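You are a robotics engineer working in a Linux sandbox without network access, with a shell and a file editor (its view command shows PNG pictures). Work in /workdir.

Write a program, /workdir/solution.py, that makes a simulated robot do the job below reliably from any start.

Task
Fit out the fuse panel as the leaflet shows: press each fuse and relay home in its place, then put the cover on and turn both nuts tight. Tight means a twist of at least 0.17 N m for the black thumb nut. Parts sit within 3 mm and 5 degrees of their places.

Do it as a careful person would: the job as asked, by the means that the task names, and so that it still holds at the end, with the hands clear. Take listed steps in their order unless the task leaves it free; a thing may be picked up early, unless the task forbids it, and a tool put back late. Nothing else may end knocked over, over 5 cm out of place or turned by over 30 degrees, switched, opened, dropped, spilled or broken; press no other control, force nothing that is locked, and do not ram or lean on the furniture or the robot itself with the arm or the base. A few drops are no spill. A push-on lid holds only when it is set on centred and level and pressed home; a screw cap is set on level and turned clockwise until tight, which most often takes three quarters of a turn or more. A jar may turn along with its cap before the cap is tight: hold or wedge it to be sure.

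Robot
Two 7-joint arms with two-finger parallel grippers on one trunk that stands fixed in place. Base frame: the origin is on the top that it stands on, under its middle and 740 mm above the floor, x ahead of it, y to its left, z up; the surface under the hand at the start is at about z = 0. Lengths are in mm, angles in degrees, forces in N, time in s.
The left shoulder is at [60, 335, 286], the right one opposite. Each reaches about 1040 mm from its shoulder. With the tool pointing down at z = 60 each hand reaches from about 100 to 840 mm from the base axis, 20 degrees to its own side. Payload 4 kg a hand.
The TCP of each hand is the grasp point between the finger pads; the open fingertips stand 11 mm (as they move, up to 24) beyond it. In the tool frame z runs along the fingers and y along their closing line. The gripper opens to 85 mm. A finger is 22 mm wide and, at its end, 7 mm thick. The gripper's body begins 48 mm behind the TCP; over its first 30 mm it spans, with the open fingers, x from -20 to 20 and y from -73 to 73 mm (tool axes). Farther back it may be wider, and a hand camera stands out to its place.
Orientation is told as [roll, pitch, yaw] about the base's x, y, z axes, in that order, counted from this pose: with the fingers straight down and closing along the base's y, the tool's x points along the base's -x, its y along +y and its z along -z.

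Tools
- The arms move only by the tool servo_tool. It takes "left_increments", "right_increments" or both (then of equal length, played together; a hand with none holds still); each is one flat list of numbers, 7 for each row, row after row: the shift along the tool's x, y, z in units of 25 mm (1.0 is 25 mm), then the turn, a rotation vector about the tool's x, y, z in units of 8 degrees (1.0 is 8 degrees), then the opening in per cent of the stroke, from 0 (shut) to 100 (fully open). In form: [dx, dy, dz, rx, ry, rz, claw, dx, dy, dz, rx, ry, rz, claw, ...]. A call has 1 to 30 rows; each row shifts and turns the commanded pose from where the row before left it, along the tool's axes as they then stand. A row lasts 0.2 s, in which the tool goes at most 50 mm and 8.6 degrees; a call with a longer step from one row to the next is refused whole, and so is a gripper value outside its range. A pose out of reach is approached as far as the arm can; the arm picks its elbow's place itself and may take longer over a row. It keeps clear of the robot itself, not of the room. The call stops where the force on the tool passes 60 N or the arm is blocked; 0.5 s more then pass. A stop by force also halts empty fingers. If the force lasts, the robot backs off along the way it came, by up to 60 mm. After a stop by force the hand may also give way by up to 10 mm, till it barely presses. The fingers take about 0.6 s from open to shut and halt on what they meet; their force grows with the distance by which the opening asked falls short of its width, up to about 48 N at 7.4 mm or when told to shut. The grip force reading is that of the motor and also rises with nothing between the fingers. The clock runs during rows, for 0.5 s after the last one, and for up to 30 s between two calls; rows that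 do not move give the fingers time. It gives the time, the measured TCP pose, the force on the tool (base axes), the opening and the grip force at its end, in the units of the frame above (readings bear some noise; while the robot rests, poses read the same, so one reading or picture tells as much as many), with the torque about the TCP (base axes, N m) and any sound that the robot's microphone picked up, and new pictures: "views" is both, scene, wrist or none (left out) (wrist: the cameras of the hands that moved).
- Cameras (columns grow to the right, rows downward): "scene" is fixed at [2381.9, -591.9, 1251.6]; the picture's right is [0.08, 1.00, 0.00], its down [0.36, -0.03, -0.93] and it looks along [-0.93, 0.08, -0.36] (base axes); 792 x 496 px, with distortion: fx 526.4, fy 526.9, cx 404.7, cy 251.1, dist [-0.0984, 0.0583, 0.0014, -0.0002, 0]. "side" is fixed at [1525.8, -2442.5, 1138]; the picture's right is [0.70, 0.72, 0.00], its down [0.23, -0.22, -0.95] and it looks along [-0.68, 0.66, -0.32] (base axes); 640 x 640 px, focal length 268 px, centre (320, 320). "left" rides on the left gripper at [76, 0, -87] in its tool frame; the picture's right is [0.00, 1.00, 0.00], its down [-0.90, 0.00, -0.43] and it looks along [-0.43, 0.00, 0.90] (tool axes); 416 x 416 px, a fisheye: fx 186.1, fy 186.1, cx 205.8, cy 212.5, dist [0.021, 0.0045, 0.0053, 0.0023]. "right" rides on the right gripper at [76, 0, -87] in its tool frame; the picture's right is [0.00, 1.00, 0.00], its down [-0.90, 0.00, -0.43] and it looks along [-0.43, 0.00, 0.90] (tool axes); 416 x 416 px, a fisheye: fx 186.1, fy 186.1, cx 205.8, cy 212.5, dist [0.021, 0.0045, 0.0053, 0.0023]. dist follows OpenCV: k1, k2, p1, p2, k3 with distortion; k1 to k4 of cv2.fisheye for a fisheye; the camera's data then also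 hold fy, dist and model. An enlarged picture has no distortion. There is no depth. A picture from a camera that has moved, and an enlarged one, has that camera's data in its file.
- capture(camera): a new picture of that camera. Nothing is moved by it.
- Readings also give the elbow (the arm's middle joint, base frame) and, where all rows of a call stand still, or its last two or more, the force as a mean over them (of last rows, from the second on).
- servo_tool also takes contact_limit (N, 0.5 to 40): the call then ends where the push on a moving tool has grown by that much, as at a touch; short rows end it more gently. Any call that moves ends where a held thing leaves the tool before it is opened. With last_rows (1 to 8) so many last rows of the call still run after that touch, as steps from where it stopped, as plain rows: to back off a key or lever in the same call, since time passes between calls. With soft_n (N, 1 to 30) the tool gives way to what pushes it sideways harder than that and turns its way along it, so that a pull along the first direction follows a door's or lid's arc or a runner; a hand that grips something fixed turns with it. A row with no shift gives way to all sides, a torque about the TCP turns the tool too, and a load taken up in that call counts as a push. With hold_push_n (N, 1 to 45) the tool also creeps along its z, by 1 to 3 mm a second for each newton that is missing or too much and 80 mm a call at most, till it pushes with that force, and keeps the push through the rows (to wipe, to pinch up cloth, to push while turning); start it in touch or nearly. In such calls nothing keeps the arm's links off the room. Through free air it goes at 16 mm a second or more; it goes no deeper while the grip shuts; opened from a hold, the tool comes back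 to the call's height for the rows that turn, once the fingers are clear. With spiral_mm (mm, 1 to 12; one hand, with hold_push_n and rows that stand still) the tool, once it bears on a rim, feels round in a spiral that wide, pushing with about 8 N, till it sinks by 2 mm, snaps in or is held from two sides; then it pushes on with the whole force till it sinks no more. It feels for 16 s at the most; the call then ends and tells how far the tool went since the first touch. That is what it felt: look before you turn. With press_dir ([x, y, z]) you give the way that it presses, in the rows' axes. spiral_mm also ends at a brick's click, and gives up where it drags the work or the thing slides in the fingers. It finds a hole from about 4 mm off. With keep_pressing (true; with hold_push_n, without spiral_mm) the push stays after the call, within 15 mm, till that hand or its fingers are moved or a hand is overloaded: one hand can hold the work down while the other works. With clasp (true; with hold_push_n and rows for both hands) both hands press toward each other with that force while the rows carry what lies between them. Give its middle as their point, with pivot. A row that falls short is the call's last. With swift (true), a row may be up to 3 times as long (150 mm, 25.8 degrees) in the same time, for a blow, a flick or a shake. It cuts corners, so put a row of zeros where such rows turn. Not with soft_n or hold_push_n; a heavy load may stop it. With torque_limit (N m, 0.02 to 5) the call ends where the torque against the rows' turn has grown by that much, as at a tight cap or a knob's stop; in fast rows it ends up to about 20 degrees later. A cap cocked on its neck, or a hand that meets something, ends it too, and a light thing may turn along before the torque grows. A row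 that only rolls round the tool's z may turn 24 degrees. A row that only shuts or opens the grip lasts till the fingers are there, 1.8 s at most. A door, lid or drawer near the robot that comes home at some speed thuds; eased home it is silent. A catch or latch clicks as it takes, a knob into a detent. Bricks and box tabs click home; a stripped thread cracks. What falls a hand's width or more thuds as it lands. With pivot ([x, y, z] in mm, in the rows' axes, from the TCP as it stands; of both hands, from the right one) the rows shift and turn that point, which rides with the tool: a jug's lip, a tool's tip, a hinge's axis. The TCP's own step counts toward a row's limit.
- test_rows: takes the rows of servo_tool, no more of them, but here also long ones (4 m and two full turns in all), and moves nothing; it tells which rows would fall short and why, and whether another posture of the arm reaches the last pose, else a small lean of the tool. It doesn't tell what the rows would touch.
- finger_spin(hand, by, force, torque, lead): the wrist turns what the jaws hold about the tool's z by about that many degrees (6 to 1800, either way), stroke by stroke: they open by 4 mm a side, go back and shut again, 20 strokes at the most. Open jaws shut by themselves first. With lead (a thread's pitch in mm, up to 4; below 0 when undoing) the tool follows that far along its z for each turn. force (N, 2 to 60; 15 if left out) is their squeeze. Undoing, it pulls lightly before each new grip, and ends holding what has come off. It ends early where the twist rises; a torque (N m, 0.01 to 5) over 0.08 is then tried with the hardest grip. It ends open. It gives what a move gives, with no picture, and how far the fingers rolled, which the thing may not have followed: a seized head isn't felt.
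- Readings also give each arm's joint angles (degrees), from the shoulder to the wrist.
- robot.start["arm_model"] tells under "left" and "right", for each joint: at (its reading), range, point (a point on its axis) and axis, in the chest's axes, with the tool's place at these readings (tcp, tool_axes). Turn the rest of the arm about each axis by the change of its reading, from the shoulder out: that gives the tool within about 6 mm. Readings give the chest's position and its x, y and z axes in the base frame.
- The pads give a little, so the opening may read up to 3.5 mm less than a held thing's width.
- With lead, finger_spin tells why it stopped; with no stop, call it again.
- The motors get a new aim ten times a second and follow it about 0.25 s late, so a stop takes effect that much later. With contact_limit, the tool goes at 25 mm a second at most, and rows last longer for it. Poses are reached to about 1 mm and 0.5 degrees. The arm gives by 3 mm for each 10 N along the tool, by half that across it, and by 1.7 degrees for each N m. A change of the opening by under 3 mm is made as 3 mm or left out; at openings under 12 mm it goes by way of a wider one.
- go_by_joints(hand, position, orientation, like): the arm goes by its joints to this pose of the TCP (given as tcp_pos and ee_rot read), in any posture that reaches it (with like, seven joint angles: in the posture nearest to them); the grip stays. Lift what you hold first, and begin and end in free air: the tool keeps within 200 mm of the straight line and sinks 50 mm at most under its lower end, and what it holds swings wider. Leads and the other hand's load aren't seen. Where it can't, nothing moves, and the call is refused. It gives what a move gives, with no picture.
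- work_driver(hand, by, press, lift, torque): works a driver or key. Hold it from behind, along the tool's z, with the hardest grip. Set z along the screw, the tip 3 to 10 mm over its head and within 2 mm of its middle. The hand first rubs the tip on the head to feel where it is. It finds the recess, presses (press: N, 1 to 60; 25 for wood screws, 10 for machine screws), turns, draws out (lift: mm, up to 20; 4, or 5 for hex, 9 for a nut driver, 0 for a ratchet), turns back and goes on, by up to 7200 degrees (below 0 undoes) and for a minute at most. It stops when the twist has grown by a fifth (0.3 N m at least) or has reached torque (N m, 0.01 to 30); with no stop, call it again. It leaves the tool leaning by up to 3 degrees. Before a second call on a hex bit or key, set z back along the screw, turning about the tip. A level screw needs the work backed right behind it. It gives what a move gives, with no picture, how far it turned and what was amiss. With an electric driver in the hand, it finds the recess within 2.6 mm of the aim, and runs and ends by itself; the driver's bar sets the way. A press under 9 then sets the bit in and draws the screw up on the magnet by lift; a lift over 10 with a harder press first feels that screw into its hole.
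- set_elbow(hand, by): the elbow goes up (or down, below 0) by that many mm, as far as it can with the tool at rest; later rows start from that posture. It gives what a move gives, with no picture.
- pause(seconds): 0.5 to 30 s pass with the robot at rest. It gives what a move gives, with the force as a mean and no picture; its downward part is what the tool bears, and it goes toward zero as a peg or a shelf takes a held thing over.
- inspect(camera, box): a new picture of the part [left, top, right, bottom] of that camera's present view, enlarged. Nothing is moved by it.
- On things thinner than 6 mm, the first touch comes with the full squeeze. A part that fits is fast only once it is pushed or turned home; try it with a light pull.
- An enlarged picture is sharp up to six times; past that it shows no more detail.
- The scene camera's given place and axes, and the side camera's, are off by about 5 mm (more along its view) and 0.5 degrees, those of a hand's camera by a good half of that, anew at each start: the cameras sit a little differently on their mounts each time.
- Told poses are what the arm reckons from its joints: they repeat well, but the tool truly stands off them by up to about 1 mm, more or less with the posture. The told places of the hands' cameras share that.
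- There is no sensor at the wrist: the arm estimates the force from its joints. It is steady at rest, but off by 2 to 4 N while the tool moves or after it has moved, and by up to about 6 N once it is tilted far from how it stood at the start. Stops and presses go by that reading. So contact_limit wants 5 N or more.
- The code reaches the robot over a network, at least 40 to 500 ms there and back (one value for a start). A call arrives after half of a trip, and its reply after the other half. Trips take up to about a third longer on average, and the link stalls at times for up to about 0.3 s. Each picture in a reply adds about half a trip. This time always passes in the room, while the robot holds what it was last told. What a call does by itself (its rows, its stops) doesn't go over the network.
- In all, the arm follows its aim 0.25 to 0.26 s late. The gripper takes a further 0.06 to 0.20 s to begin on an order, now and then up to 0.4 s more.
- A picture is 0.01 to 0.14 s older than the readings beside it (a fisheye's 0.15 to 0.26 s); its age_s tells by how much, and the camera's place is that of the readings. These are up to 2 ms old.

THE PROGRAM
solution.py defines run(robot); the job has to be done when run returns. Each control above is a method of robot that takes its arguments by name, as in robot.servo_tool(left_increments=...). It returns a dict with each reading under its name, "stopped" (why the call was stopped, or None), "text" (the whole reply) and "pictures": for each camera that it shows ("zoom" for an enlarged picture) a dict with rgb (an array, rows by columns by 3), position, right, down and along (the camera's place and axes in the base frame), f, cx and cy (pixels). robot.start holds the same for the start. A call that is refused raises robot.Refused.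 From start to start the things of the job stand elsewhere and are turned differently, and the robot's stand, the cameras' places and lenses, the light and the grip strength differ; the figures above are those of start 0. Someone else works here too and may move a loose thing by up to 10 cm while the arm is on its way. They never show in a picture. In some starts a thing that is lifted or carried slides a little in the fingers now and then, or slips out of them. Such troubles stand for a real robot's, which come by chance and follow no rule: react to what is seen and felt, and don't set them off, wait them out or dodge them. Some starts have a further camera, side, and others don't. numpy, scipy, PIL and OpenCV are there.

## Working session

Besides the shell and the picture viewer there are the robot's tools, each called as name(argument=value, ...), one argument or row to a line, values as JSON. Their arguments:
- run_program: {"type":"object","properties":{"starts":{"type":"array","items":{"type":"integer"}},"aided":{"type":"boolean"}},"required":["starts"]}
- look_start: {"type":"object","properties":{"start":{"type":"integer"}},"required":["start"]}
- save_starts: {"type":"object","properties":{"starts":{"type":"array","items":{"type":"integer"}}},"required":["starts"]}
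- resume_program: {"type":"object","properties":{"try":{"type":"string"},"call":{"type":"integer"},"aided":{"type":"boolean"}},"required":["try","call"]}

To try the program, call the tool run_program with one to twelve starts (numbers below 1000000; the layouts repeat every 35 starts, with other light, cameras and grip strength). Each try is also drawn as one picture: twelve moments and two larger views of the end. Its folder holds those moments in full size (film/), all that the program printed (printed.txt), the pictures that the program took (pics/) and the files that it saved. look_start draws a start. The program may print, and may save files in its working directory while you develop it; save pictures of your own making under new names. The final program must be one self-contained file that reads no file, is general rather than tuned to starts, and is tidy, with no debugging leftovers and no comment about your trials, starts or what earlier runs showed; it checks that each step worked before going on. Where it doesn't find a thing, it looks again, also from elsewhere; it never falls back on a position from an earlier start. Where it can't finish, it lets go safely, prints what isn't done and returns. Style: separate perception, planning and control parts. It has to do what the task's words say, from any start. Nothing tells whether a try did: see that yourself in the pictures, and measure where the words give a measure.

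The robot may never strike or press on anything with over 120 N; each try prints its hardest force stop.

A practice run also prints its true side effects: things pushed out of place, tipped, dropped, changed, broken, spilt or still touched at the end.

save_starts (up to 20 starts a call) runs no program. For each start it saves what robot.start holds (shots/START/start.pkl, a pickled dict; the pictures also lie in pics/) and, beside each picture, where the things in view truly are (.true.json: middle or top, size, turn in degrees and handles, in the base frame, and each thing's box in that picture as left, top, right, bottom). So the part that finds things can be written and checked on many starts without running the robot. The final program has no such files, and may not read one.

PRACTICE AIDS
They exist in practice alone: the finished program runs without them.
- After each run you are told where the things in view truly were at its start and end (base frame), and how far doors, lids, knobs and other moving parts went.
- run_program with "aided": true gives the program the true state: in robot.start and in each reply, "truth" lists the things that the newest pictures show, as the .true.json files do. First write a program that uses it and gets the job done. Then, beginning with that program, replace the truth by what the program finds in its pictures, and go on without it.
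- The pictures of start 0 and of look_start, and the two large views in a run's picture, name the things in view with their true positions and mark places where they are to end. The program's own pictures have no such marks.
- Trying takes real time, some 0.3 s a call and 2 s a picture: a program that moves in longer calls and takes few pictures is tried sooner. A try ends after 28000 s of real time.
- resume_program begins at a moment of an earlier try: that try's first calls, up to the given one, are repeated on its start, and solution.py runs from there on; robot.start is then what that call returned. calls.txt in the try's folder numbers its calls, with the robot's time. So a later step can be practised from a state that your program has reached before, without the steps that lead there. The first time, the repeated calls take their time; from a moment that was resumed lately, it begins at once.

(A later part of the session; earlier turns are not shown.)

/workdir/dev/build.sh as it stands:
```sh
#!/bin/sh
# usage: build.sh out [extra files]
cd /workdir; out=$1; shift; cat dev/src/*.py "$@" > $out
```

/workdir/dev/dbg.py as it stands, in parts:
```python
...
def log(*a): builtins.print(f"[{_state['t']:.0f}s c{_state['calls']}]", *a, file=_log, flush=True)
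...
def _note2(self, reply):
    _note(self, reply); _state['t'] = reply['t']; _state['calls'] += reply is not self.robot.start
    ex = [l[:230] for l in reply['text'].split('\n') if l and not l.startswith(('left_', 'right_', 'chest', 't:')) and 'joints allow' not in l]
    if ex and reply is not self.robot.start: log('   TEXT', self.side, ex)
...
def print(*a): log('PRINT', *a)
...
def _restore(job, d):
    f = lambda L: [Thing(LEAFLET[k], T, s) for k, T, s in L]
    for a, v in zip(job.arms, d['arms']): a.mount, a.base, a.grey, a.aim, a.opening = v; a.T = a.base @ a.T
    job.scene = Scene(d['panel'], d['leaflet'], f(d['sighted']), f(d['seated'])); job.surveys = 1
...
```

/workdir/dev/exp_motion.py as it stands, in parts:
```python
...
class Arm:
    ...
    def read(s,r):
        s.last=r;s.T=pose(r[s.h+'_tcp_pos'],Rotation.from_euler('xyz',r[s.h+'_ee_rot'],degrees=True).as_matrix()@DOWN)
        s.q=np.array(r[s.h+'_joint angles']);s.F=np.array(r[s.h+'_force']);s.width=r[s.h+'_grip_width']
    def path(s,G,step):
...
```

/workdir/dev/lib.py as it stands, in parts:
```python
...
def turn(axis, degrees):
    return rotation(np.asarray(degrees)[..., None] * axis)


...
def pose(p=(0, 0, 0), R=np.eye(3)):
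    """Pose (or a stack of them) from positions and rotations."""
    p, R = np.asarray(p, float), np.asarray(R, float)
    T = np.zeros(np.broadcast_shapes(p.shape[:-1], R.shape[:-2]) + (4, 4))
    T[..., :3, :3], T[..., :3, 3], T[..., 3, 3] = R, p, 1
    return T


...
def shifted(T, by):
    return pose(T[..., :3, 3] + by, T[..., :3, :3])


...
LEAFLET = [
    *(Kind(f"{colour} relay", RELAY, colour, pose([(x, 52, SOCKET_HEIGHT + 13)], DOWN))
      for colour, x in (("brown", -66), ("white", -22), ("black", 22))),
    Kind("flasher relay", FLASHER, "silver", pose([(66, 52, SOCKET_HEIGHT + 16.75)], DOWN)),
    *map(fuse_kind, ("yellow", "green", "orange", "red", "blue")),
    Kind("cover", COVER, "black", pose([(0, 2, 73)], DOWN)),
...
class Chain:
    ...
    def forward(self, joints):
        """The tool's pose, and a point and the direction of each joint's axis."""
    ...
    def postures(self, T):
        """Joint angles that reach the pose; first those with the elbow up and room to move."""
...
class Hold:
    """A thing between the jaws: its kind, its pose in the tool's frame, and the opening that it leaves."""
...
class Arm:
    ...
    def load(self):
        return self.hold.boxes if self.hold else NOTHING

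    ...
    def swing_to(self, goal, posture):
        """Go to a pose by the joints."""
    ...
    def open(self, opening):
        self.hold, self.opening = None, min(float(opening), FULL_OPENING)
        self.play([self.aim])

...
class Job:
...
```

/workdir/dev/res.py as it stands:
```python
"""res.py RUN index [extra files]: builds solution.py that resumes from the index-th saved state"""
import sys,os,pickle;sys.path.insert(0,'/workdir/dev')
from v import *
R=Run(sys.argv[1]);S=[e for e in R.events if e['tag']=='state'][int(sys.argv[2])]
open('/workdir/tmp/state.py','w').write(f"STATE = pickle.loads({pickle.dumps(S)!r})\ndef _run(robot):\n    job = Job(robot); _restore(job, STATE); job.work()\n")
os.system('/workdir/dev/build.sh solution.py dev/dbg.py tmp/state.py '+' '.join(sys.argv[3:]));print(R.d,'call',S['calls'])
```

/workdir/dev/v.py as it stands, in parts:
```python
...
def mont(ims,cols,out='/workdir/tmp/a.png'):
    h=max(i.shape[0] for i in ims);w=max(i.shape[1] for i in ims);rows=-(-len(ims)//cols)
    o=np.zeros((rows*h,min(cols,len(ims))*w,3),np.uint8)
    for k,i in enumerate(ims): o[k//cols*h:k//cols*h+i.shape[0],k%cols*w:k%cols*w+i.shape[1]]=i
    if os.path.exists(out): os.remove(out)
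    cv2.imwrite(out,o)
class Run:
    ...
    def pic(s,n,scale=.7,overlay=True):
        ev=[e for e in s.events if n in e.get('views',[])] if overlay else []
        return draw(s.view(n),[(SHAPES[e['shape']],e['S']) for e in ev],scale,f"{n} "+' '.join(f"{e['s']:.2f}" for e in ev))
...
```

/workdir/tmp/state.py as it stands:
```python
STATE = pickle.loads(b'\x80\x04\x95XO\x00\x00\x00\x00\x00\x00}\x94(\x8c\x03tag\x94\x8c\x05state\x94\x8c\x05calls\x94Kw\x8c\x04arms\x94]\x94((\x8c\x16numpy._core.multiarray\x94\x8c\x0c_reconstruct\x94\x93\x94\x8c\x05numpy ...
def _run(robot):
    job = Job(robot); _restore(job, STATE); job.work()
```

```bash
cd /workdir && python - <<'E'
import re
s=open('dev/dbg.py').read()
s=s.replace("('left_', 'right_', 'chest', 't:')","('left_', 'right_', 'chest', 't:', 'stops so far', 'head pan')")
open('dev/dbg.py','w').write(s)
E
cat > dev/l.sh <<'E'
#!/bin/sh
# l.sh RUN from_time to_time [width]: compact log
awk -v a=${2:-0} -v b=${3:-99999} '/^\[/{t=substr($1,2)+0} t>=a&&t<=b' /workdir/runs/$1/log.txt | sed -E "s/'stops so far: [0-9]*'(, )?//; s/'head pan[^']*'(, )?//" | grep -v -E '^    |^ \[|TEXT [a-z]* \[\]|TEXT [a-z]* \["stopped in row.*as was asked' | sed -E 's/, "stopped in row.*as was asked.*//; s/settle (\[[^]]*\]).*/settle \1/; s/ +/ /g; s/\[ /[/g; s/-?0\. /0 /g' | cut -c1-${4:-170}
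E
dev/l.sh 021_start2 2400 2470 330;  dev/l.sh 021_start2 2470 3000 | grep -E 'spun|refine' | awk 'NR%7==0' | cut -c1-130
```

```text
[2400s c1173] shut hold[0.3 0 19.3]z[0 0 1.]w23.5 -> None R [812.3 -209.9 29.5] F [-0.5 2.2 2.9] w 23.6
[2410s c1179] refine v 263 [0.16 0.04 0 0 0 0 ] 0.79
[2410s c1180] refine v 264 [-0.3 0.03 0.09 0.03 0 -0.01] 0.63
[2410s c1180] refine v 264 [-1.41 -0.01 1.74 0.07 -2.84 0 ] 0.67
[2412s c1181] settle [466.7 -37.9 63.9]
[2414s c1182] feel [0 0 -15.] 6 -> True R [466.2 -37.9 61.6] F [-0.1 1.4 0.8] w 23.6
[2414s c1182] touch z 14.2 yaw -0 [466.2 -37.9] F [-0.1 1.4 0.8] M [-0.29 -0.34 0.03] w 23.6
[2415s c1184] refine v 265 [-0.04 0.19 9. 0.01 0.03 0 ] 0.40
[2418s c1185] back z 13.6 yaw 28 [467. -38.] F [1.3 2.8 1.9] M [-0.53 -0.09 -0.23] w 23.2
[2424s c1186] TEXT right ['fingers rolled: 56.0', 'strokes: 1']
[2424s c1186] spun z 14.1 yaw -28 [466.8 -37.8] F [-0.2 1.7 0.1] M [-0.26 -0.33 -0.02] w 34.4
[2428s c1189] refine v 266 [-0.03 0.04 1.75 0.15 -0.09 0 ] 0.43
[2430s c1190] TEXT right ['fingers rolled: 0.0', 'strokes: 0', 'stopped: the grip shut on nothing']
[2430s c1190] spun z 15.6 yaw 28 [465.8 -37.3] F [0 -0.1 1.8] M [-0.13 -0.18 -0.01] w 0.0
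[2433s c1192] TEXT right ['fingers rolled: 0.0', 'strokes: 0', 'stopped: the grip shut on nothing']
[2433s c1192] spun z 15.4 yaw 28 [466.8 -37. ] F [-0.2 0.5 2.4] M [-0.01 -0.34 -0.04] w 0.0
[2441s c1194] TEXT right ['fingers rolled: 56.0', 'strokes: 1']
[2441s c1194] spun z 11.8 yaw -28 [466.7 -38. ] F [0.4 0.8 1. ] M [-0.22 0.01 -0.3 ] w 34.8
[2450s c1196] TEXT right ['fingers rolled: 56.0', 'strokes: 1']
[2450s c1196] spun z 11.1 yaw -28 [466.1 -37.6] F [0.4 1.1 -0.8] M [-0.11 -0.05 -0.3 ] w 35.6
[2460s c1198] TEXT right ['fingers rolled: 56.0', 'strokes: 1']
[2460s c1198] spun z 10.1 yaw -28 [466.1 -37.6] F [-0.6 2. 1.3] M [-0.39 -0.31 0.03] w 35.2
[2469s c1200] TEXT right ['fingers rolled: 56.0', 'strokes: 1']
[2469s c1200] spun z 9.4 yaw -28 [466.1 -37.7] F [-1.2 1.1 0.9] M [-0.2 -0.27 -0.16] w 34.0
[2525s c1214] spun z 7.2 yaw -28 [465.5 -37.4] F [0.3 2. 1. ] M [-0.38 -0.14 -0.21] w 35.6
[2582s c1228] spun z 7.5 yaw -28 [466.4 -37.8] F [0.2 2.8 0.7] M [-0.38 -0.3 0.15] w 34.0
[2638s c1242] spun z 7.3 yaw -28 [466.3 -37.9] F [-0.3 0.4 0.7] M [0.1 -0.19 -0.03] w 35.6
[2694s c1256] spun z 7.1 yaw -28 [465.9 -37.7] F [-1.6 2. 0.4] M [-0.36 -0.36 -0.03] w 34.0
[2740s c1270] spun z 7.1 yaw -28 [466.5 -37.9] F [-0.8 1.5 -0.1] M [-0.18 -0.19 -0.25] w 34.8
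[2775s c1284] spun z 6.8 yaw -28 [466.1 -37.7] F [-0.6 0.5 1. ] M [0.09 -0.33 -0.27] w 34.0
[2799s c1298] spun z 10.1 yaw 28 [466.8 -37.5] F [-0.6 0.6 1.3] M [-0.1 -0.15 -0.07] w 0.0
[2858s c1312] spun z 10.1 yaw 9 [466.8 -37.5] F [-0.1 3.1 -0.7] M [-0.34 -0.09 -0.11] w 0.0
[2896s c1326] spun z 10.0 yaw 28 [466.2 -37.3] F [-0.4 0.4 0.6] M [-0.05 -0.16 -0.06] w 0.0
[2926s c1340] spun z 12.5 yaw 28 [469.8 -38.5] F [-0.1 2.4 0.6] M [-0.39 -0.3 -0.22] w 0.0
```

```bash
cd /workdir && dev/l.sh 021_start2 2400 3000 | grep -E 'refine v 2(6[5-9]|7)' | cut -c1-100; dev/l.sh 021_start2 2420 3000 | grep TEXT | cut -d' ' -f5- | uniq -c | cut -c1-250;  dev/l.sh 021_start14 1917 2010 200| grep -v TEXT | head -24; dev/l.sh 021_start14 1917 3000 | grep TEXT | cut -d' ' -f5- | uniq -c | cut -c1-250;dev/l.sh 021_start0 1630 3000 | grep TEXT | cut -d' ' -f5- | uniq -c | cut -c1-250; python dev/v.py 021_start2 263-279 0.5 6
```

```text
[2415s c1184] refine v 265 [-0.04 0.19 9. 0.01 0.03 0 ] 0.40
[2428s c1189] refine v 266 [-0.03 0.04 1.75 0.15 -0.09 0 ] 0.43
[2472s c1203] refine v 267 [0 -0.05 1.46 0.11 -0.13 0 ] 0.44
[2529s c1217] refine v 268 [-0.05 0.09 0.32 0.08 -0.15 0 ] 0.37
[2585s c1231] refine v 269 [-0.05 0.07 -0.54 0.04 -0.19 0 ] 0.37
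[2642s c1245] refine v 270 [-0.04 0.08 -1.49 0.09 -0.16 0 ] 0.33
[2697s c1259] refine v 271 [-0.03 0.08 -2.64 0.09 -0.09 0 ] 0.33
[2744s c1273] refine v 272 [-0.01 0.05 -3.09 0.1 -0.15 0 ] 0.33
[2779s c1287] refine v 273 [-0.02 0.08 -3.7 0.07 -0.12 0 ] 0.33
[2802s c1301] refine v 274 [0 0.01 -3.79 0.11 -0.14 0 ] 0.32
[2861s c1315] refine v 275 [-0.04 0.08 -3.84 0.06 -0.23 0 ] 0.31
[2899s c1329] refine v 276 [-0.02 0.04 -3.85 0.11 -0.15 0 ] 0.30
[2929s c1343] refine v 277 [-0.08 0.16 -3.88 0.02 -0.18 0 ] 0.30
[2941s c1351] refine v 278 [-0.03 0.08 -3.85 0.07 -0.12 0 ] 0.29
[2944s c1354] refine v 279 [0.01 0.02 -3.11 0.12 0.02 0 ] 0.58
      1 ['fingers rolled: 56.0', 'strokes: 1']
      2 ['fingers rolled: 0.0', 'strokes: 0', 'stopped: the grip shut on nothing']
     29 ['fingers rolled: 56.0', 'strokes: 1']
      1 ['fingers rolled: 0.0', 'strokes: 0', 'stopped: the jaws are shut, and hold nothing']
      1 ['fingers rolled: 56.0', 'strokes: 1']
      1 ['fingers rolled: 0.0', 'strokes: 0', 'stopped: the grip shut on nothing']
      3 ['fingers rolled: 56.0', 'strokes: 1']
      1 ['fingers rolled: 0.0', 'strokes: 0', 'stopped: the grip shut on nothing']
      1 ['fingers rolled: 0.0', 'strokes: 0', 'stopped: the jaws are shut, and hold nothing']
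      1 ['fingers rolled: 0.0', 'strokes: 0', 'stopped: the grip shut on nothing']
      1 ['fingers rolled: 0.0', 'strokes: 0', 'stopped: the jaws are shut, and hold nothing']
      1 ['fingers rolled: 56.0', 'strokes: 1']
      1 ['fingers rolled: 0.0', 'strokes: 0', 'stopped: the jaws are shut, and hold nothing']
      5 ['fingers rolled: 0.0', 'strokes: 0', 'stopped: the grip shut on nothing']
      1 ['fingers rolled: 0.0', 'strokes: 0', 'stopped: the jaws are shut, and hold nothing']
      1 ['fingers rolled: 0.0', 'strokes: 0', 'stopped: the grip shut on nothing']
      1 ['fingers rolled: 56.0', 'strokes: 1']
      1 ['fingers rolled: 38.0', 'strokes: 1', 'stopped: the grip shut on nothing']
      1 ['fingers rolled: 0.0', 'strokes: 0', 'stopped: the jaws are shut, and hold nothing']
      1 ['fingers rolled: 10.0', 'strokes: 1', 'stopped: the grip shut on nothing']
      2 ['fingers rolled: 0.0', 'strokes: 0', 'stopped: the grip shut on nothing']
      1 ['fingers rolled: 0.0', 'strokes: 0', 'stopped: the jaws are shut, and hold nothing']
      1 ['fingers rolled: 0.0', 'strokes: 0', 'stopped: the grip shut on nothing']
      1 ['fingers rolled: 10.0', 'strokes: 1', 'stopped: the grip shut on nothing']
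      1 ['fingers rolled: 0.0', 'strokes: 0', 'stopped: the jaws are shut, and hold nothing']
      1 ['fingers rolled: 56.0', 'strokes: 1']
      1 ['fingers rolled: 0.0', 'strokes: 0', 'stopped: the jaws are shut, and hold nothing']
      7 ['fingers rolled: 0.0', 'strokes: 0', 'stopped: the grip shut on nothing']
[1917s c1085] shut hold[0 0 13.9]z[0 0 1.]w23.5 -> None R [590.8 -230.4 24.1] F [1.6 -1.4 0.1] w 22.8
[1929s c1091] refine v 251 [-0.48 0.45 0 0 0 0 ] 0.94
[1929s c1092] refine v 252 [0.23 0.16 -0.05 0.03 0 0 ] 0.56
[1929s c1092] refine v 252 [0.41 0.18 -0.28 -0.07 0.18 0.03] 0.56
[1930s c1093] settle [465.9 -37.9 58.3]
[1932s c1094] feel [0 0 -15.] 6 -> True R [466.2 -37.8 48.4] F [2.4 -1.1 0 ] w 22.4
[1932s c1094] touch z 6.6 yaw -180 [466.2 -37.8] F [2.4 -1.1 0 ] M [0.13 0.49 0.26] w 22.4
[1933s c1096] refine v 253 [0.03 0.07 1.56 -0.07 -0.01 0 ] 0.57
[1935s c1097] back z 6.6 yaw -152 [466.4 -37.6] F [2.4 -0.9 0 ] M [0.12 0.29 -0.35] w 23.8
[1948s c1098] spun z 7.8 yaw 153 [467.3 -38.5] F [2.7 -1.1 -0.4] M [0.23 0.31 -0.01] w 35.3
[1951s c1101] refine v 254 [-0.01 0.03 1.41 0.04 0.08 0 ] 0.73
[1957s c1102] spun z 6.9 yaw 152 [466.4 -38. ] F [0.8 -0.3 2.1] M [0.05 0.11 0.11] w 35.3
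[1966s c1104] spun z 6.2 yaw 152 [465.7 -37.5] F [1. -0.4 1.2] M [0.13 0.21 0.12] w 32.7
[1974s c1106] spun z 4.0 yaw 152 [464.2 -38. ] F [-0.6 -0.7 -0.5] M [0.1 0.23 0.25] w 34.3
[1983s c1108] spun z 4.9 yaw 152 [465. -38.1] F [0.5 -0.6 0.3] M [0.14 0.33 0.19] w 35.3
[1991s c1110] spun z 4.5 yaw 152 [464.8 -37.2] F [-0.5 -1.2 0.2] M [0.15 0.13 0.15] w 34.6
[2000s c1112] spun z 2.4 yaw 152 [464.4 -37.5] F [0.4 0 0.1] M [-0.01 0.38 0.07] w 32.7
[2002s c1113] PRINT Setback: the right arm fell short by 4 mm and 1 degrees.
[2002s c1113] RECOVER
[2004s c1115] PRINT Setback: the right arm fell short by 4 mm and 0 degrees.
[2004s c1115] RECOVER
[2006s c1117] LOOK_ROUND [466.4 -37.8 103. ]
      1 ['fingers rolled: 56.0', 'strokes: 2']
     76 ['fingers rolled: 56.0', 'strokes: 1']
     38 ['fingers rolled: 56.0', 'strokes: 1']
      1 ['fingers rolled: 25.0', 'strokes: 2', 'stopped: the twist at the wrist rose to the torque asked for']
```

View /workdir/tmp/a.png

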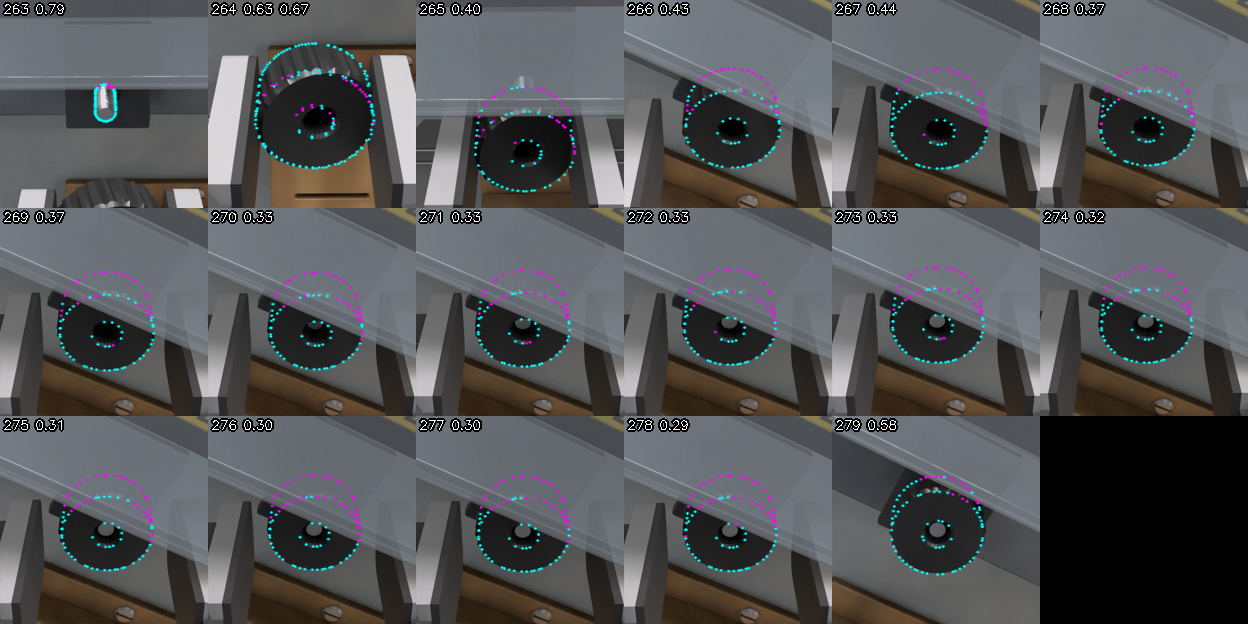

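```bash
cd /workdir
dev/l.sh 021_start2 225 312; echo; dev/l.sh 021_start6 330 392; cat dev/why.py
```

```text
[233s c124] refine v 63 [0.07 -0.05 1.16 -0.02 0.65 -0.71] 0.56
[233s c124] refine v 63 [-0.79 -0.06 2.09 0.03 0.55 -0.59] 0.58
[244s c129] feel [0.4 -18.6 -18.1] 9 -> False L [419. -155.8 102.7] F [0.6 2. -0.1] w 44.4
[245s c130] shut hold[0.6 0 19.4]z[0 0 1.]w28 -> None L [419.2 -155.5 103.1] F [0.7 2.2 0.4] w 28.0
[249s c134] refine v 64 [-0.16 -0.36 0.46 0.03 -0.81 -0.04] 0.50
[254s c136] PLUG_IN L [514.6 11.8 37. ]
[265s c139] refine v 65 [0.31 -0.15 0 0 0 0 ] 0.78
[265s c140] refine v 66 [-1.57 0.02 0.41 0.05 0.04 0.01] 0.42
[265s c140] refine v 66 [-2.32 0.06 5.99 0 -15.19 -0.01] 0.63
[271s c144] settle [514.9 6.6 76.4]
[273s c145] feel [0 0 -21.5] 10 -> True L [515. 6.5 69.2] F [0.6 -2.2 1.3] w 28.0
[276s c146] feel [0 0 -45.] 40 2.5 -> True L [515.5 6.2 69.1] F [0.5 -2. 0.9] w 28.0
[279s c147] feel [0 0 -45.] 40 5 -> True L [515.5 6.5 69.2] F [0.5 -1.4 0.8] w 28.0
[282s c151] refine v 67 [0.12 -0.07 0 0 0 0 ] 0.41
[282s c152] refine v 68 [-0.24 0.06 0.5 0.05 -1.12 0 ] 0.64
[282s c152] refine v 68 [-1.47 0.08 -1.79 0.17 13.45 -0.06] 0.69
[285s c153] settle [514.9 6.1 76.9]
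[287s c154] feel [0 0 -21.5] 10 -> True L [515.4 5.2 70 ] F [-1.1 -0.5 1.3] w 28.0
[291s c155] feel [0 0 -45.] 40 2.5 -> True L [514.9 1.7 63.8] F [0 -0.8 0.5] w 28.0
[293s c156] feel [0 0 -45.] 40 5 -> True L [515.2 1.6 63.8] F [-0.1 0 0.8] w 28.0
[294s c157] PRINT Setback: the brown relay did not go home.
[294s c157] RECOVER
[296s c158] SET_DOWN L
[303s c160] feel [0 0 -68.] 6 -> False L [409.9 102.9 35. ] F [1.4 -1.6 3.3] w 28.0
[305s c162] TEXT left ['left hand out of reach, approached as far as the arm can: row 2 (row 2: joint 6 at its end (1 is at the shoulder); short by 4.0 mm and 0.0 degrees
[305s c162] PRINT Setback: the left arm fell short by 5 mm and 0 degrees.
[305s c162] RECOVER
[308s c164] TEXT left ['left hand out of reach, approached as far as the arm can: row 1 (row 1: joint 6 at its end (1 is at the shoulder); short by 29.0 mm and 0.0 degree
[308s c164] PRINT Setback: the left arm fell short by 58 mm and 0 degrees.
[308s c164] ==== FIT white relay [558.6 11.6 37. ] real 260 [-5. 14. 4. 86. -1. 80 -34.] [49. 78. 19. 37. 1. 118. -156.]
[308s c164] PRINT Setback: no free way for the left arm.
[308s c164] RECOVER
[310s c166] TEXT left ['left hand out of reach, approached as far as the arm can: row 1 (row 1: joint 6 at its end (1 is at the shoulder); short by 29.0 mm and 0.0 degree
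[310s c166] PRINT Setback: the left arm fell short by 60 mm and 0 degrees.
[310s c166] RECOVER
[312s c168] TEXT left ['left hand out of reach, approached as far as the arm can: row 1 (row 1: joint 6 at its end (1 is at the shoulder); short by 29.0 mm and 0.0 degree
[312s c168] PRINT Setback: the left arm fell short by 60 mm and 0 degrees.
[312s c168] ==== FIT black relay [602.6 11.4 37. ] real 263 [-5. 14. 4. 86. -1. 80 -34.] [49. 78. 19. 37. 1. 118. -156.]
[312s c168] PRINT Setback: no free way for the left arm.
[312s c168] RECOVER

[337s c180] feel [0 -18.4 -18.4] 9 -> False L [419.8 -156. 104.2] F [1.5 -1.7 0.2] w 44.8
[338s c181] shut hold[0.4 0 20.1]z[0 0 1.]w28 -> None L [420.3 -155.4 103.4] F [3.9 3.5 0.7] w 28.1
[342s c185] refine v 73 [-0.02 -0.01 1.21 0.03 -0.4 -0.01] 0.26
[347s c187] PLUG_IN L [558.8 11.2 37. ]
[358s c190] refine v 74 [0.34 -0.32 0 0 0 0 ] 0.77
[358s c191] refine v 75 [-0.14 -0.09 1.46 -0.03 -0.66 -0.04] 0.40
[358s c191] refine v 75 [0.53 0.13 6.37 0.12 -8.66 -0.09] 0.56
[361s c193] settle [559. 6. 77.5]
[364s c194] feel [0 0 -21.5] 10 -> True L [559.3 4.6 66. ] F [1.9 -2. 0.3] w 28.1
[367s c195] feel [0 0 -45.] 40 2.5 -> True L [559.4 5.3 63.9] F [0.9 -1.6 -0.6] w 28.1
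[369s c196] feel [0 0 -45.] 40 5 -> True L [559.4 5.3 63.9] F [2.5 -3. -0.3] w 28.1
[373s c200] refine v 76 [-0.04 -0.21 0 0 0 0 ] 0.61
[373s c201] refine v 77 [-2.06 -0.14 -0.53 -0.08 -0.83 -0.02] 0.53
[373s c201] refine v 77 [-3. 0.05 2.84 0 -6.38 0.01] 0.64
[375s c202] settle [558.9 5.1 80.3]
[378s c203] feel [0 0 -21.5] 10 -> True L [559. 4.2 70.8] F [1.9 -1.5 1.6] w 28.1
[381s c204] feel [0 0 -45.] 40 2.5 -> True L [559.4 4.7 70.9] F [0.7 -0.3 0.5] w 28.1
[383s c205] feel [0 0 -45.] 40 5 -> True L [559.4 4.2 70.8] F [1. -2.3 -0.1] w 28.1
[384s c206] PRINT Setback: the white relay did not go home.
[384s c206] RECOVER
[386s c207] SET_DOWN L
[386s c207] PRINT Setback: the left arm refused: it found no way there; nothing moved.
[386s c207] RECOVER
[387s c208] SET_DOWN L
[387s c208] PRINT Setback: the left arm refused: it found no way there; nothing moved.
[387s c208] ==== FIT black relay [602.8 11. 37. ] real 328 [-5. 14. 4. 86. -1. 80 -34.] [43. 56. 8. 30 5. 104. -127.]
[387s c208] PRINT Setback: no free way for the left arm.
[387s c208] RECOVER
[389s c209] TEXT left ['left hand out of reach, approached as far as the arm can: row 2 (row 2: joint 6 at its end (1 is at the shoulder); short by 16.0 mm and 0.0 degree
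[389s c209] PRINT Setback: the left arm fell short by 16 mm and 0 degrees.
[389s c209] RECOVER
[390s c210] TEXT left ['left hand out of reach, approached as far as the arm can: row 1 (row 1: joint 6 at its end (1 is at the shoulder); short by 27.0 mm and 0.0 degree
[390s c210] PRINT Setback: the left arm fell short by 57 mm and 0 degrees.
[390s c210] ==== FIT flasher relay [646.8 10.9 40.8] real 331 [-5. 14. 4. 86. -1. 80 -34.] [42. 61. 9. 9. 4. 118. -126.]
[390s c210] PRINT Setback: no free way for the left arm.
[390s c210] RECOVER
[391s c211] TEXT left ['left hand out of reach, approached as far as the arm can: row 1 (row 1: joint 6 at its end (1 is at the shoulder); short by 27.0 mm and 0.0 degree
[391s c211] PRINT Setback: the left arm fell short by 58 mm and 0 degrees.
[391s c211] RECOVER
[392s c212] TEXT left ['left hand out of reach, approached as far as the arm can: row 1 (row 1: joint 6 at its end (1 is at the shoulder); short by 27.0 mm and 0.0 degree
[392s c212] PRINT Setback: the left arm fell short by 57 mm and 0 degrees.
[392s c212] ==== FIT yellow fuse [510.7 -40.7 34.8] real 333 [-5. 14. 4. 86. -1. 80 -34.] [43. 60 9. 10 4. 118. -126.]
[392s c212] PRINT Setback: no free way for the left arm.
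[392s c212] RECOVER
"""why.py RUN [k]: explain a failed travel"""
from v import *
np.set_printoptions(precision=1,suppress=True,linewidth=160)
class Rb: start=pickle.load(open('/workdir/shots/0/start.pkl','rb'))
def rebuild(e):
    job=Job(Rb);f=lambda L:[Thing(LEAFLET[k],T,s) for k,T,s in L]
    job.scene=Scene(e['panel'],e['leaflet'],f(e['sighted']),f(e['seated']))
    for a,(T,j,w,h) in zip(job.arms,e.get('now',[])): a.T,a.joints,a.width,a.hold=T,j,w,h and Hold(LEAFLET[h[0]],h[1],h[2])
    return job
def worst(body,obs):
    g=np.array([clearance(body[:,None],o[None],15) for o in obs]);o,b=np.unravel_index(g.argmin(),g.shape)
    return f'gap {g.min():.0f} box{b} obs{o}{obs[o,:3,3].round()}' if g.min()<15 else 'ok'
if __name__=='__main__':
    e=[e for e in Run(sys.argv[1]).events if e['tag']=='travel'][int(sys.argv[2]) if len(sys.argv)>2 else 0]
    job=rebuild(e);a=getattr(job,e['side']);o=job.other(a);obs=np.vstack([job.scene.obstacles(),o.chain.body(o.joints,o.width,o.load)])
    print(e['msg'],len(e['goals']),'goals; now',a.T[:3,3],a.joints,worst(a.chain.body(a.joints,a.width,a.load),obs),'nobs',len(obs))
    for T in e['goals'][:3]:
        print(T[:3,3],T[:3,2],T[:3,0],a.chain.stretch(T).round(),[(p.round().astype(int).tolist(),worst(a.chain.body(p,a.width,a.load),obs)) for p in a.chain.postures(T)[:2]])
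```

```bash
cd /workdir && cat > tmp/exp3.py <<'E'
def _run(robot):
    job = Job(robot); _restore(job, STATE); arm = job.right; arm.aim = arm.T; arm.opening = 0
    arm.hold = Hold(LEAFLET[1], pose(19.4 * Z, turn(Z, 90)), 28)
    seat = job.scene.panel @ LEAFLET[1].seats[0]
    j0 = arm.joints.copy(); T0 = arm.T
    for yaw in (0, 90, 180, 270):
        goal = shifted(seat, 80 * Z) @ pose(R=turn(Z, yaw))
        for p in arm.chain.postures(goal)[:1]:
            tr = np.array([arm.chain.forward(j)[0][:3, 3] for j in np.linspace(j0, p, 9)])
            try:
                arm.swing_to(goal, p); log('ok', yaw, p.round(), arm.joints.round(), tr[:, 2].round()); arm.swing_to(T0, j0); log('back', arm.joints.round())
            except Setback as e:
                log('no', yaw, p.round(), tr[:, 2].round(), e)
                for f in (0.9, 0.75, 0.5, 0.25):
                    q = j0 + f * (p - j0)
                    try: arm.swing_to(arm.chain.forward(q)[0], q); log('part ok', f, q.round()); arm.swing_to(goal, p); log('rest ok'); arm.swing_to(T0, j0); break
                    except Setback as e: log('part no', f)
E
python dev/res.py 021_start0 1 tmp/exp3.py
```

```text
/workdir/runs/021_start0 call 145
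```

resume_program(
  try="021_start0",
  call=181,
)

```text
start 0: the program ran to its end; ended at 401 s after 21 calls; force stops 0; side effects: fp relay white is still touched; picture: runs/022_start0/film.png
truly, at the start (base frame, mm): panel cover middle [872.0, -7.0, 34.0], turned -2.0 degrees; yellow blade fuse middle [171.0, 46.0, 4.0], turned 63.0 degrees; yellow blade fuse middle [131.0, -98.0, 4.0], turned 5.0 degrees; yellow blade fuse middle [379.0, 81.0, 4.0], turned -53.0 degrees; yellow blade fuse middle [552.0, 90.0, 4.0], turned -111.0 degrees; green blade fuse middle [313.0, -218.0, 4.0], turned -127.0 degrees; green blade fuse middle [435.0, 51.0, 4.0], turned -5.0 degrees; green blade fuse middle [218.0, 105.0, 4.0], turned -25.0 degrees; orange blade fuse middle [470.0, 12.0, 8.0], turned -180.0 degrees; orange blade fuse middle [300.0, 128.0, 4.0], turned -53.0 degrees; red blade fuse middle [580.0, -250.0, 4.0], turned 2.0 degrees; blue blade fuse middle [545.0, -171.0, 4.0], turned -37.0 degrees; blue blade fuse middle [463.0, 134.0, 4.0], turned 12.0 degrees; brown relay middle [495.0, -261.0, 14.0], turned -140.0 degrees; white relay middle [231.0, 177.0, 14.0], turned -53.0 degrees; black relay middle [258.0, -229.0, 14.0], turned 95.0 degrees
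truly, at the end (base frame, mm): panel cover middle [872.0, -7.0, 34.0], turned -2.0 degrees; yellow blade fuse middle [171.0, 46.0, 4.0], turned 63.0 degrees; yellow blade fuse middle [131.0, -98.0, 4.0], turned 5.0 degrees; yellow blade fuse middle [379.0, 81.0, 4.0], turned -53.0 degrees; yellow blade fuse middle [552.0, 90.0, 4.0], turned -111.0 degrees; green blade fuse middle [313.0, -218.0, 4.0], turned -127.0 degrees; green blade fuse middle [435.0, 51.0, 4.0], turned -5.0 degrees; green blade fuse middle [218.0, 105.0, 4.0], turned -25.0 degrees; orange blade fuse middle [470.0, 12.0, 8.0], turned -180.0 degrees; orange blade fuse middle [300.0, 128.0, 4.0], turned -53.0 degrees; red blade fuse middle [580.0, -250.0, 4.0], turned 2.0 degrees; blue blade fuse middle [545.0, -171.0, 4.0], turned -37.0 degrees; blue blade fuse middle [463.0, 134.0, 4.0], turned 12.0 degrees; brown relay middle [514.0, 12.0, 32.0], turned 0.0 degrees; white relay middle [419.0, -164.0, 86.0], turned 90.0 degrees; black relay middle [258.0, -229.0, 14.0], turned 95.0 degrees
```

```bash
cd /workdir && dev/l.sh 022_start0; python - <<'E'
import sys;sys.path.insert(0,'dev')
from v import *
A=Run('021_start2');B=Run('021_start6')
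mont([A.pic(n,.7) for n in (63,64,66,68)]+[B.pic(n,.7) for n in (72,73,75,77)],4)
E
```

```text
[322s c3] ok 0 [23. 52. -25. 65. 21. 67. 133.] [22. 52. -26. 65. 22. 67. 132.] [103. 99. 93. 86. 81. 78. 83. 95. 117.]
[337s c4] back [-19. 44. -3. 121. -63. 57. -108.]
[337s c4] no 90 [35. 49. 2. 66. -2. 65. 57.] [103. 94. 85. 78. 74. 74. 80 94. 117.] the right arm refused: it found no way there; nothing moved
[347s c5] part ok 0.9 [30 49. 1. 71. -8. 64. 40.]
[349s c6] rest ok
[349s c6] part no 0.9
[352s c7] part ok 0.75 [21. 48. 0 80 -17. 63. 15.]
[355s c8] rest ok
[355s c8] part no 0.75
[360s c9] part ok 0.5 [8. 47. -1. 94. -32. 60 -26.]
[365s c10] rest ok
[365s c10] part no 0.5
[373s c11] part ok 0.25 [-6. 45. -3. 107. -48. 58. -67.]
[381s c12] rest ok
[381s c12] part no 0.25
[387s c13] ok 180 [35. 49. 2. 66. -2. 65. -33.] [35. 50 2. 66. -2. 65. -33.] [103. 94. 85. 78. 74. 74. 80 94. 117.]
[393s c14] back [-19. 44. -3. 122. -64. 57. -107.]
[397s c15] ok 270 [35. 49. 2. 66. -2. 65. -123.] [36. 50 4. 66. -3. 65. -122.] [103. 94. 85. 78. 74. 74. 80 94. 117.]
[401s c16] back [-19. 44. -3. 122. -64. 57. -107.]
```

View /workdir/tmp/a.png

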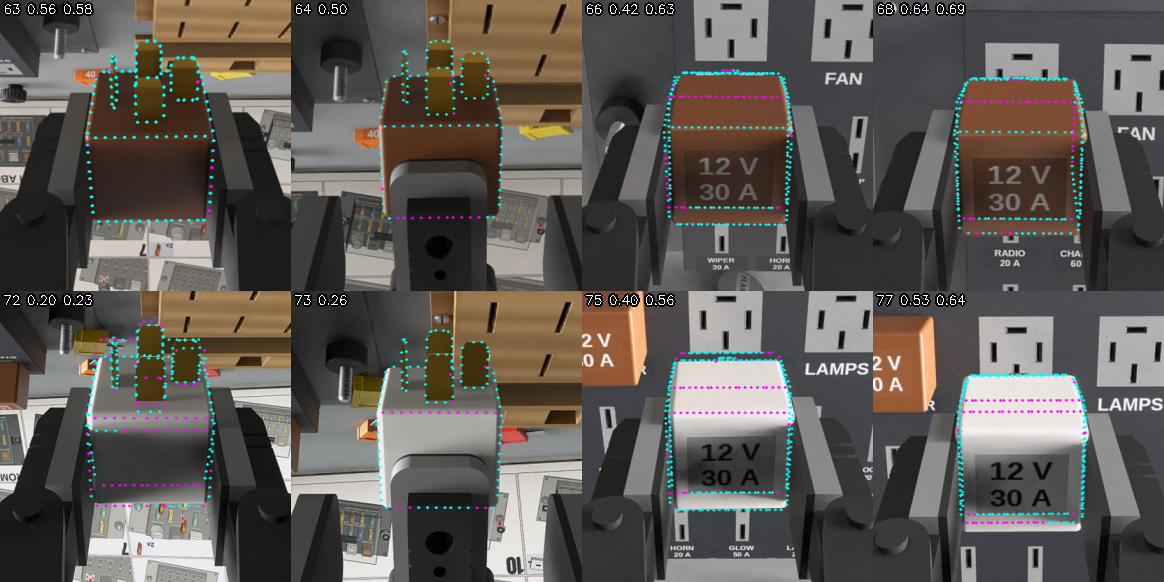

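```bash
cd /workdir/dev && export OMP_NUM_THREADS=1; for a in "021_start0 0" "021_start0 3" "021_start0 5" "021_start2 3" "021_start14 0" "021_start14 3"; do echo "== $a"; python why.py $a | cut -c1-330 | head -3; done; python - <<'E'
import pickle
s=pickle.load(open('/workdir/shots/0/start.pkl','rb'));print(s['arm_model']['left']['range'])
E
```

```text
== 021_start0 0
the right arm refused: it found no way there; nothing moved 1 goals; now [ 419.4 -185.2  150.7] [ -19.2   36.5   -3.8  120.9  -59.7   60.4 -115.5] ok nobs 96
[558.   12.  116.4] [ 0. -0. -1.] [ 0.  1. -0.] 625.0 [([35, 49, 2, 66, -1, 65, 56], 'ok'), ([23, 52, -25, 65, 21, 67, 42], 'ok')]
== 021_start0 3
the right arm refused: it found no way there; nothing moved 106 goals; now [ 418.1 -282.7  222.2] [ -28.1   29.9    2.4  111.2  -46.7   78.3 -122.9] ok nobs 96
[ 299.2 -217.5   84. ] [ 0.  0. -1.] [-1.  0.  0.] 290.0 [([-15, 30, -54, 136, 47, 34, 104], 'ok'), ([1, 23, -30, 136, 26, 26, 127], 'ok')]
[ 299.2 -217.1   84. ] [ 0.  0. -1.] [-1.  0.  0.] 290.0 [([-15, 30, -54, 136, 47, 34, 104], 'ok'), ([1, 23, -30, 136, 26, 26, 127], 'ok')]
== 021_start0 5
the right arm refused: it found no way there; nothing moved 362 goals; now [ 416.5 -379.1  292.8] [ -37.    28.7    4.9   95.8  -39.7   96.3 -127.4] ok nobs 96
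[ 413.7 -187.9   94.5] [-0.7  0.4 -0.6] [-0.5  0.3  0.8] 577.0 [([-19, 67, -41, 77, 1, 87, 133], 'ok'), ([-9, 61, -20, 78, -14, 89, 148], 'ok')]
[ 415.9 -180.    94.5] [-0.8  0.  -0.6] [-0.6 -0.   0.8] 632.0 [([4, 67, -22, 63, 2, 105, 156], 'ok'), ([-6, 75, -49, 62, 19, 107, 140], 'ok')]
== 021_start2 3
no free way for the left arm 3 goals; now [649.5 -40.9 112.2] [32.7 65.6  2.  31.2 -1.4 83.1 58.4] ok nobs 96
[467.5 385.9 329.9] [-0. -0. -1.] [ 0.6 -0.8  0. ] 542.0 [([-7, 14, 1, 86, 0, 80, 59], 'ok'), ([-39, 19, -43, 85, 13, 81, 46], 'ok')]
[467.4 385.9 329.9] [-0. -0. -1.] [ 1.   0.1 -0. ] 542.0 [([-7, 14, 1, 86, 0, 80, 0], 'ok'), ([-39, 19, -43, 85, 13, 81, -13], 'ok')]
== 021_start14 0
no free way for the left arm 3 goals; now [419.5 -51.2 205.2] [-21.5  57.  -80.1 111.4  47.7  25.6  18.1] ok nobs 96
[467.6 385.9 329.9] [ 0.  0. -1.] [ 1.  -0.2  0. ] 543.0 [([-7, 14, 1, 86, 0, 80, 18], 'ok'), ([-39, 19, -43, 85, 13, 81, 5], 'ok')]
[467.6 385.9 329.9] [ 0.  0. -1.] [1.  0.1 0. ] 543.0 [([-7, 14, 1, 86, 0, 80, 0], 'ok'), ([-39, 19, -43, 85, 13, 81, -13], 'ok')]
== 021_start14 3
the right arm refused: it found no way there; nothing moved 1 goals; now [ 420.4 -183.5  103.4] [ -14.9   38.6   -4.7  121.   -58.6   50.3 -117.9] ok nobs 94
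[557.8  13.  116.8] [ 0.  0. -1.] [-0.  1.  0.] 625.0 [([35, 49, 2, 66, -2, 65, 57], 'ok'), ([23, 52, -25, 65, 21, 67, 43], 'ok')]
[[-175.0, 175.0], [-126.0, 126.0], [-175.0, 175.0], [2.0, 145.0], [-175.0, 175.0], [-117.0, 117.0], [-175.0, 175.0]]
```

```bash
cd /workdir && dev/l.sh 021_start2 370 437 150; echo; dev/l.sh 021_start2 775 807 150; echo;  dev/l.sh 021_start2 865 899 150
```

```text
[374s c199] feel [-0.2 17.7 -19.1] 9 -> False R [418.9 -183.4 103.1] F [-1.5 -0.5 2.5] w 24.4
[376s c200] shut hold[-0.7 0 18.8]z[0 0 1.]w8.9 -> None R [419.4 -184.1 103.6] F [-2.2 -0.7 1.5] w 8.8
[379s c204] refine v 74 [0.65 0.22 0.46 0.02 0.25 -0.01] 0.20
[388s c208] PLUG_IN R [510.4 -40.2 34.8]
[393s c211] refine v 75 [0.19 0.11 0 0 0 0 ] 0.81
[393s c212] refine v 76 [-0.81 0.02 0.04 0.02 -0.57 -0.03] 0.53
[393s c212] refine v 76 [-1.83 -0.04 1.3 -0.03 -6.85 -0.04] 0.67
[395s c213] settle [510.5 -40.2 70.8]
[397s c214] feel [0 0 -22.7] 10 -> True R [510.6 -40.6 66. ] F [-1.3 0.2 2. ] w 8.8
[404s c215] TEXT right ['the right tool went since the first touch: [-1.5, 3.5, -5.9]', 'stopped in row 3 (right hand): it sank and bears again, or is
[404s c215] feel_round 4 12 -> None R [509.2 -36.8 60.1] F [0.9 -0.3 0 ] w 8.8
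[408s c216] feel [0 0 -45.] 40 2.5 -> True R [509.5 -37.2 58.2] F [1.1 -0.6 2.2] w 8.8
[410s c217] feel [0 0 -45.] 40 5 -> True R [509.7 -37.3 58.1] F [0.1 0.2 1.8] w 8.8
[413s c221] refine v 77 [-0.04 0.21 0 0 0 0 ] 0.75
[413s c222] refine v 78 [0.16 0.07 -0.27 0.18 0.07 -0.07] 0.61
[413s c222] refine v 78 [0.23 0.18 -0.37 0 0.07 0.07] 0.63
[419s c226] settle [510.6 -39.9 70.5]
[421s c227] feel [0 0 -22.7] 10 -> True R [510.1 -39.7 65.8] F [2. 0.8 2.4] w 8.8
[430s c228] TEXT right ['the right tool went since the first touch: [-0.5, 3.2, -5.8]', 'stopped in row 3 (right hand): it sank and bears again, or is
[430s c228] feel_round 4 12 -> None R [509.7 -36.5 60.1] F [-1. 0.7 1. ] w 8.8
[433s c229] feel [0 0 -45.] 40 2.5 -> True R [509.8 -36.6 58.8] F [-1.1 0.3 0.5] w 8.8
[435s c230] feel [0 0 -45.] 40 5 -> True R [509.9 -36.6 58.8] F [-1.6 0.1 1.3] w 8.8
[436s c231] PRINT Setback: the yellow fuse did not go home.
[436s c231] RECOVER
[437s c232] SET_DOWN R

[776s c403] settle [434.5 -150.7 56.9]
[778s c404] feel [-0.3 -0.2 -27.3] 8 -> False R [434.5 -150.8 28.7] F [0.2 1.8 1.4] w 23.2
[780s c405] shut hold[-0.1 0 14.5]z[1. 0 -0.01]w8.9 -> None R [434.1 -150.9 29.8] F [-0.3 0.5 2.2] w 8.8
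[781s c406] HAND_OVER R [594.2 -86.6 34.8]
[786s c409] refine v 114 [-0.29 0.01 0.47 0 -0.28 -0.05] 0.50
[786s c409] refine v 114 [-1.51 0 2.31 0.01 0.16 -0.02] 0.52
[806s c414] feel [0 -18.4 -18.4] 9 -> True L [420.4 -149.2 110.9] F [-0.1 2.4 -1.5] w 45.6
[806s c414] PRINT Setback: the hands met at the hand-over.
[806s c414] RECOVER

[868s c444] refine v 122 [0.33 -0.83 0 0 -0.01 -0.03] 0.74
[870s c445] settle [399.4 -180.7 57.8]
[873s c446] feel [0.2 0 -27.5] 8 -> False R [399.6 -180.2 30.7] F [1. 1.2 1.8] w 22.8
[874s c447] shut hold[-0.5 0 15.7]z[-1. 0 0.02]w8.9 -> None R [399.6 -180.3 30.8] F [1. 1.3 2.2] w 8.8
[876s c448] HAND_OVER R [594.2 -86.6 34.8]
[882s c452] refine v 123 [0.69 0.06 -0.03 0.22 -2.59 0.02] 0.47
[882s c452] refine v 123 [-3.56 -0.05 5.15 0.22 8.2 -1.04] 0.56
[893s c457] feel [-0.1 -19. -17.7] 9 -> True L [421.6 -149.4 110.7] F [0.6 1.1 -0.3] w 45.6
[893s c457] PRINT Setback: the hands met at the hand-over.
[893s c457] RECOVER
[898s c460] PRINT Setback: the right arm fell short by 5 mm and 0 degrees.
[898s c460] ==== FIT green fuse [566.4 -40.5 34.8] real 801 [-56. 51. -61. 117. -3. 38. 98.] [22. 26. 1. 114. -72. 46. -146.]
```

```bash
cd /workdir && python - <<'E'
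import sys;sys.path.insert(0,'dev')
from v import *
A=Run('021_start2')
mont([A.pic(n,.7) for n in (73,74,76,78,114,123)]+[A.pic(n,.7,False) for n in (76,78)],4)
E
for s in 0 2 14; do echo $s; dev/l.sh 021_start$s | grep -A12 PLUG_IN | grep -E 'feel |feel_round|snap' | sed -E "s/.*(snap).*/snap/; s/.*feel(_round)? .*-> [A-Za-z]* (.) \[([^]]*)\].*/\1\2 \3/" | awk '{printf "%s %s|", $1, $4}'; echo; done
```

```text
0
L 65.|snap |L 58.9|R 62.3|snap |R 53.5|R 60.9|snap |R 52.9|R 62.5|snap |R 54.|R 61.1|snap |R 54.7|L 63.7|snap |L 54.2|R 62.4|snap |R 54.1|R 59.8|snap |R 53.8|L 64.2|snap |L 54.8|R 62.|snap |R 53.9|L 60.3|snap |L 54.4|
2
L 69.2|L 69.1|L 69.2|L 70|R 66.|_roundR 60.1|R 58.2|R 58.1|L 62.7|snap |L 52.6|L 62.8|snap |L 54.4|L 61.9|snap |L 52.4|L 62.4|snap |L 52.5|L 59.2|snap |L 52.8|R 65.4|_roundR 58.1|R 54.8|L 62.5|snap |L 52.9|R 65.6|_roundR 59.|R 57.7|R 57.5|R 66.6|_roundR 59.4|R 57.4|R 57.4|R 65.8|_roundR 58.7|R 57.4|R 57.4|L 62.3|snap |L 53.4|
14
R 33.6|L 63.7|snap |L 57.4|L 64.7|snap |L 58.5|L 64.2|L 58.6|L 58.4|R 59.8|snap |R 53.7|L 60.1|snap |L 53.9|R 62.6|snap |R 53.5|R 60|snap |R 53.8|R 61.8|snap |R 54.9|R 63.4|snap |R 54.8|R 59.1|snap |R 53.|R 62.|snap |R 54.|
```

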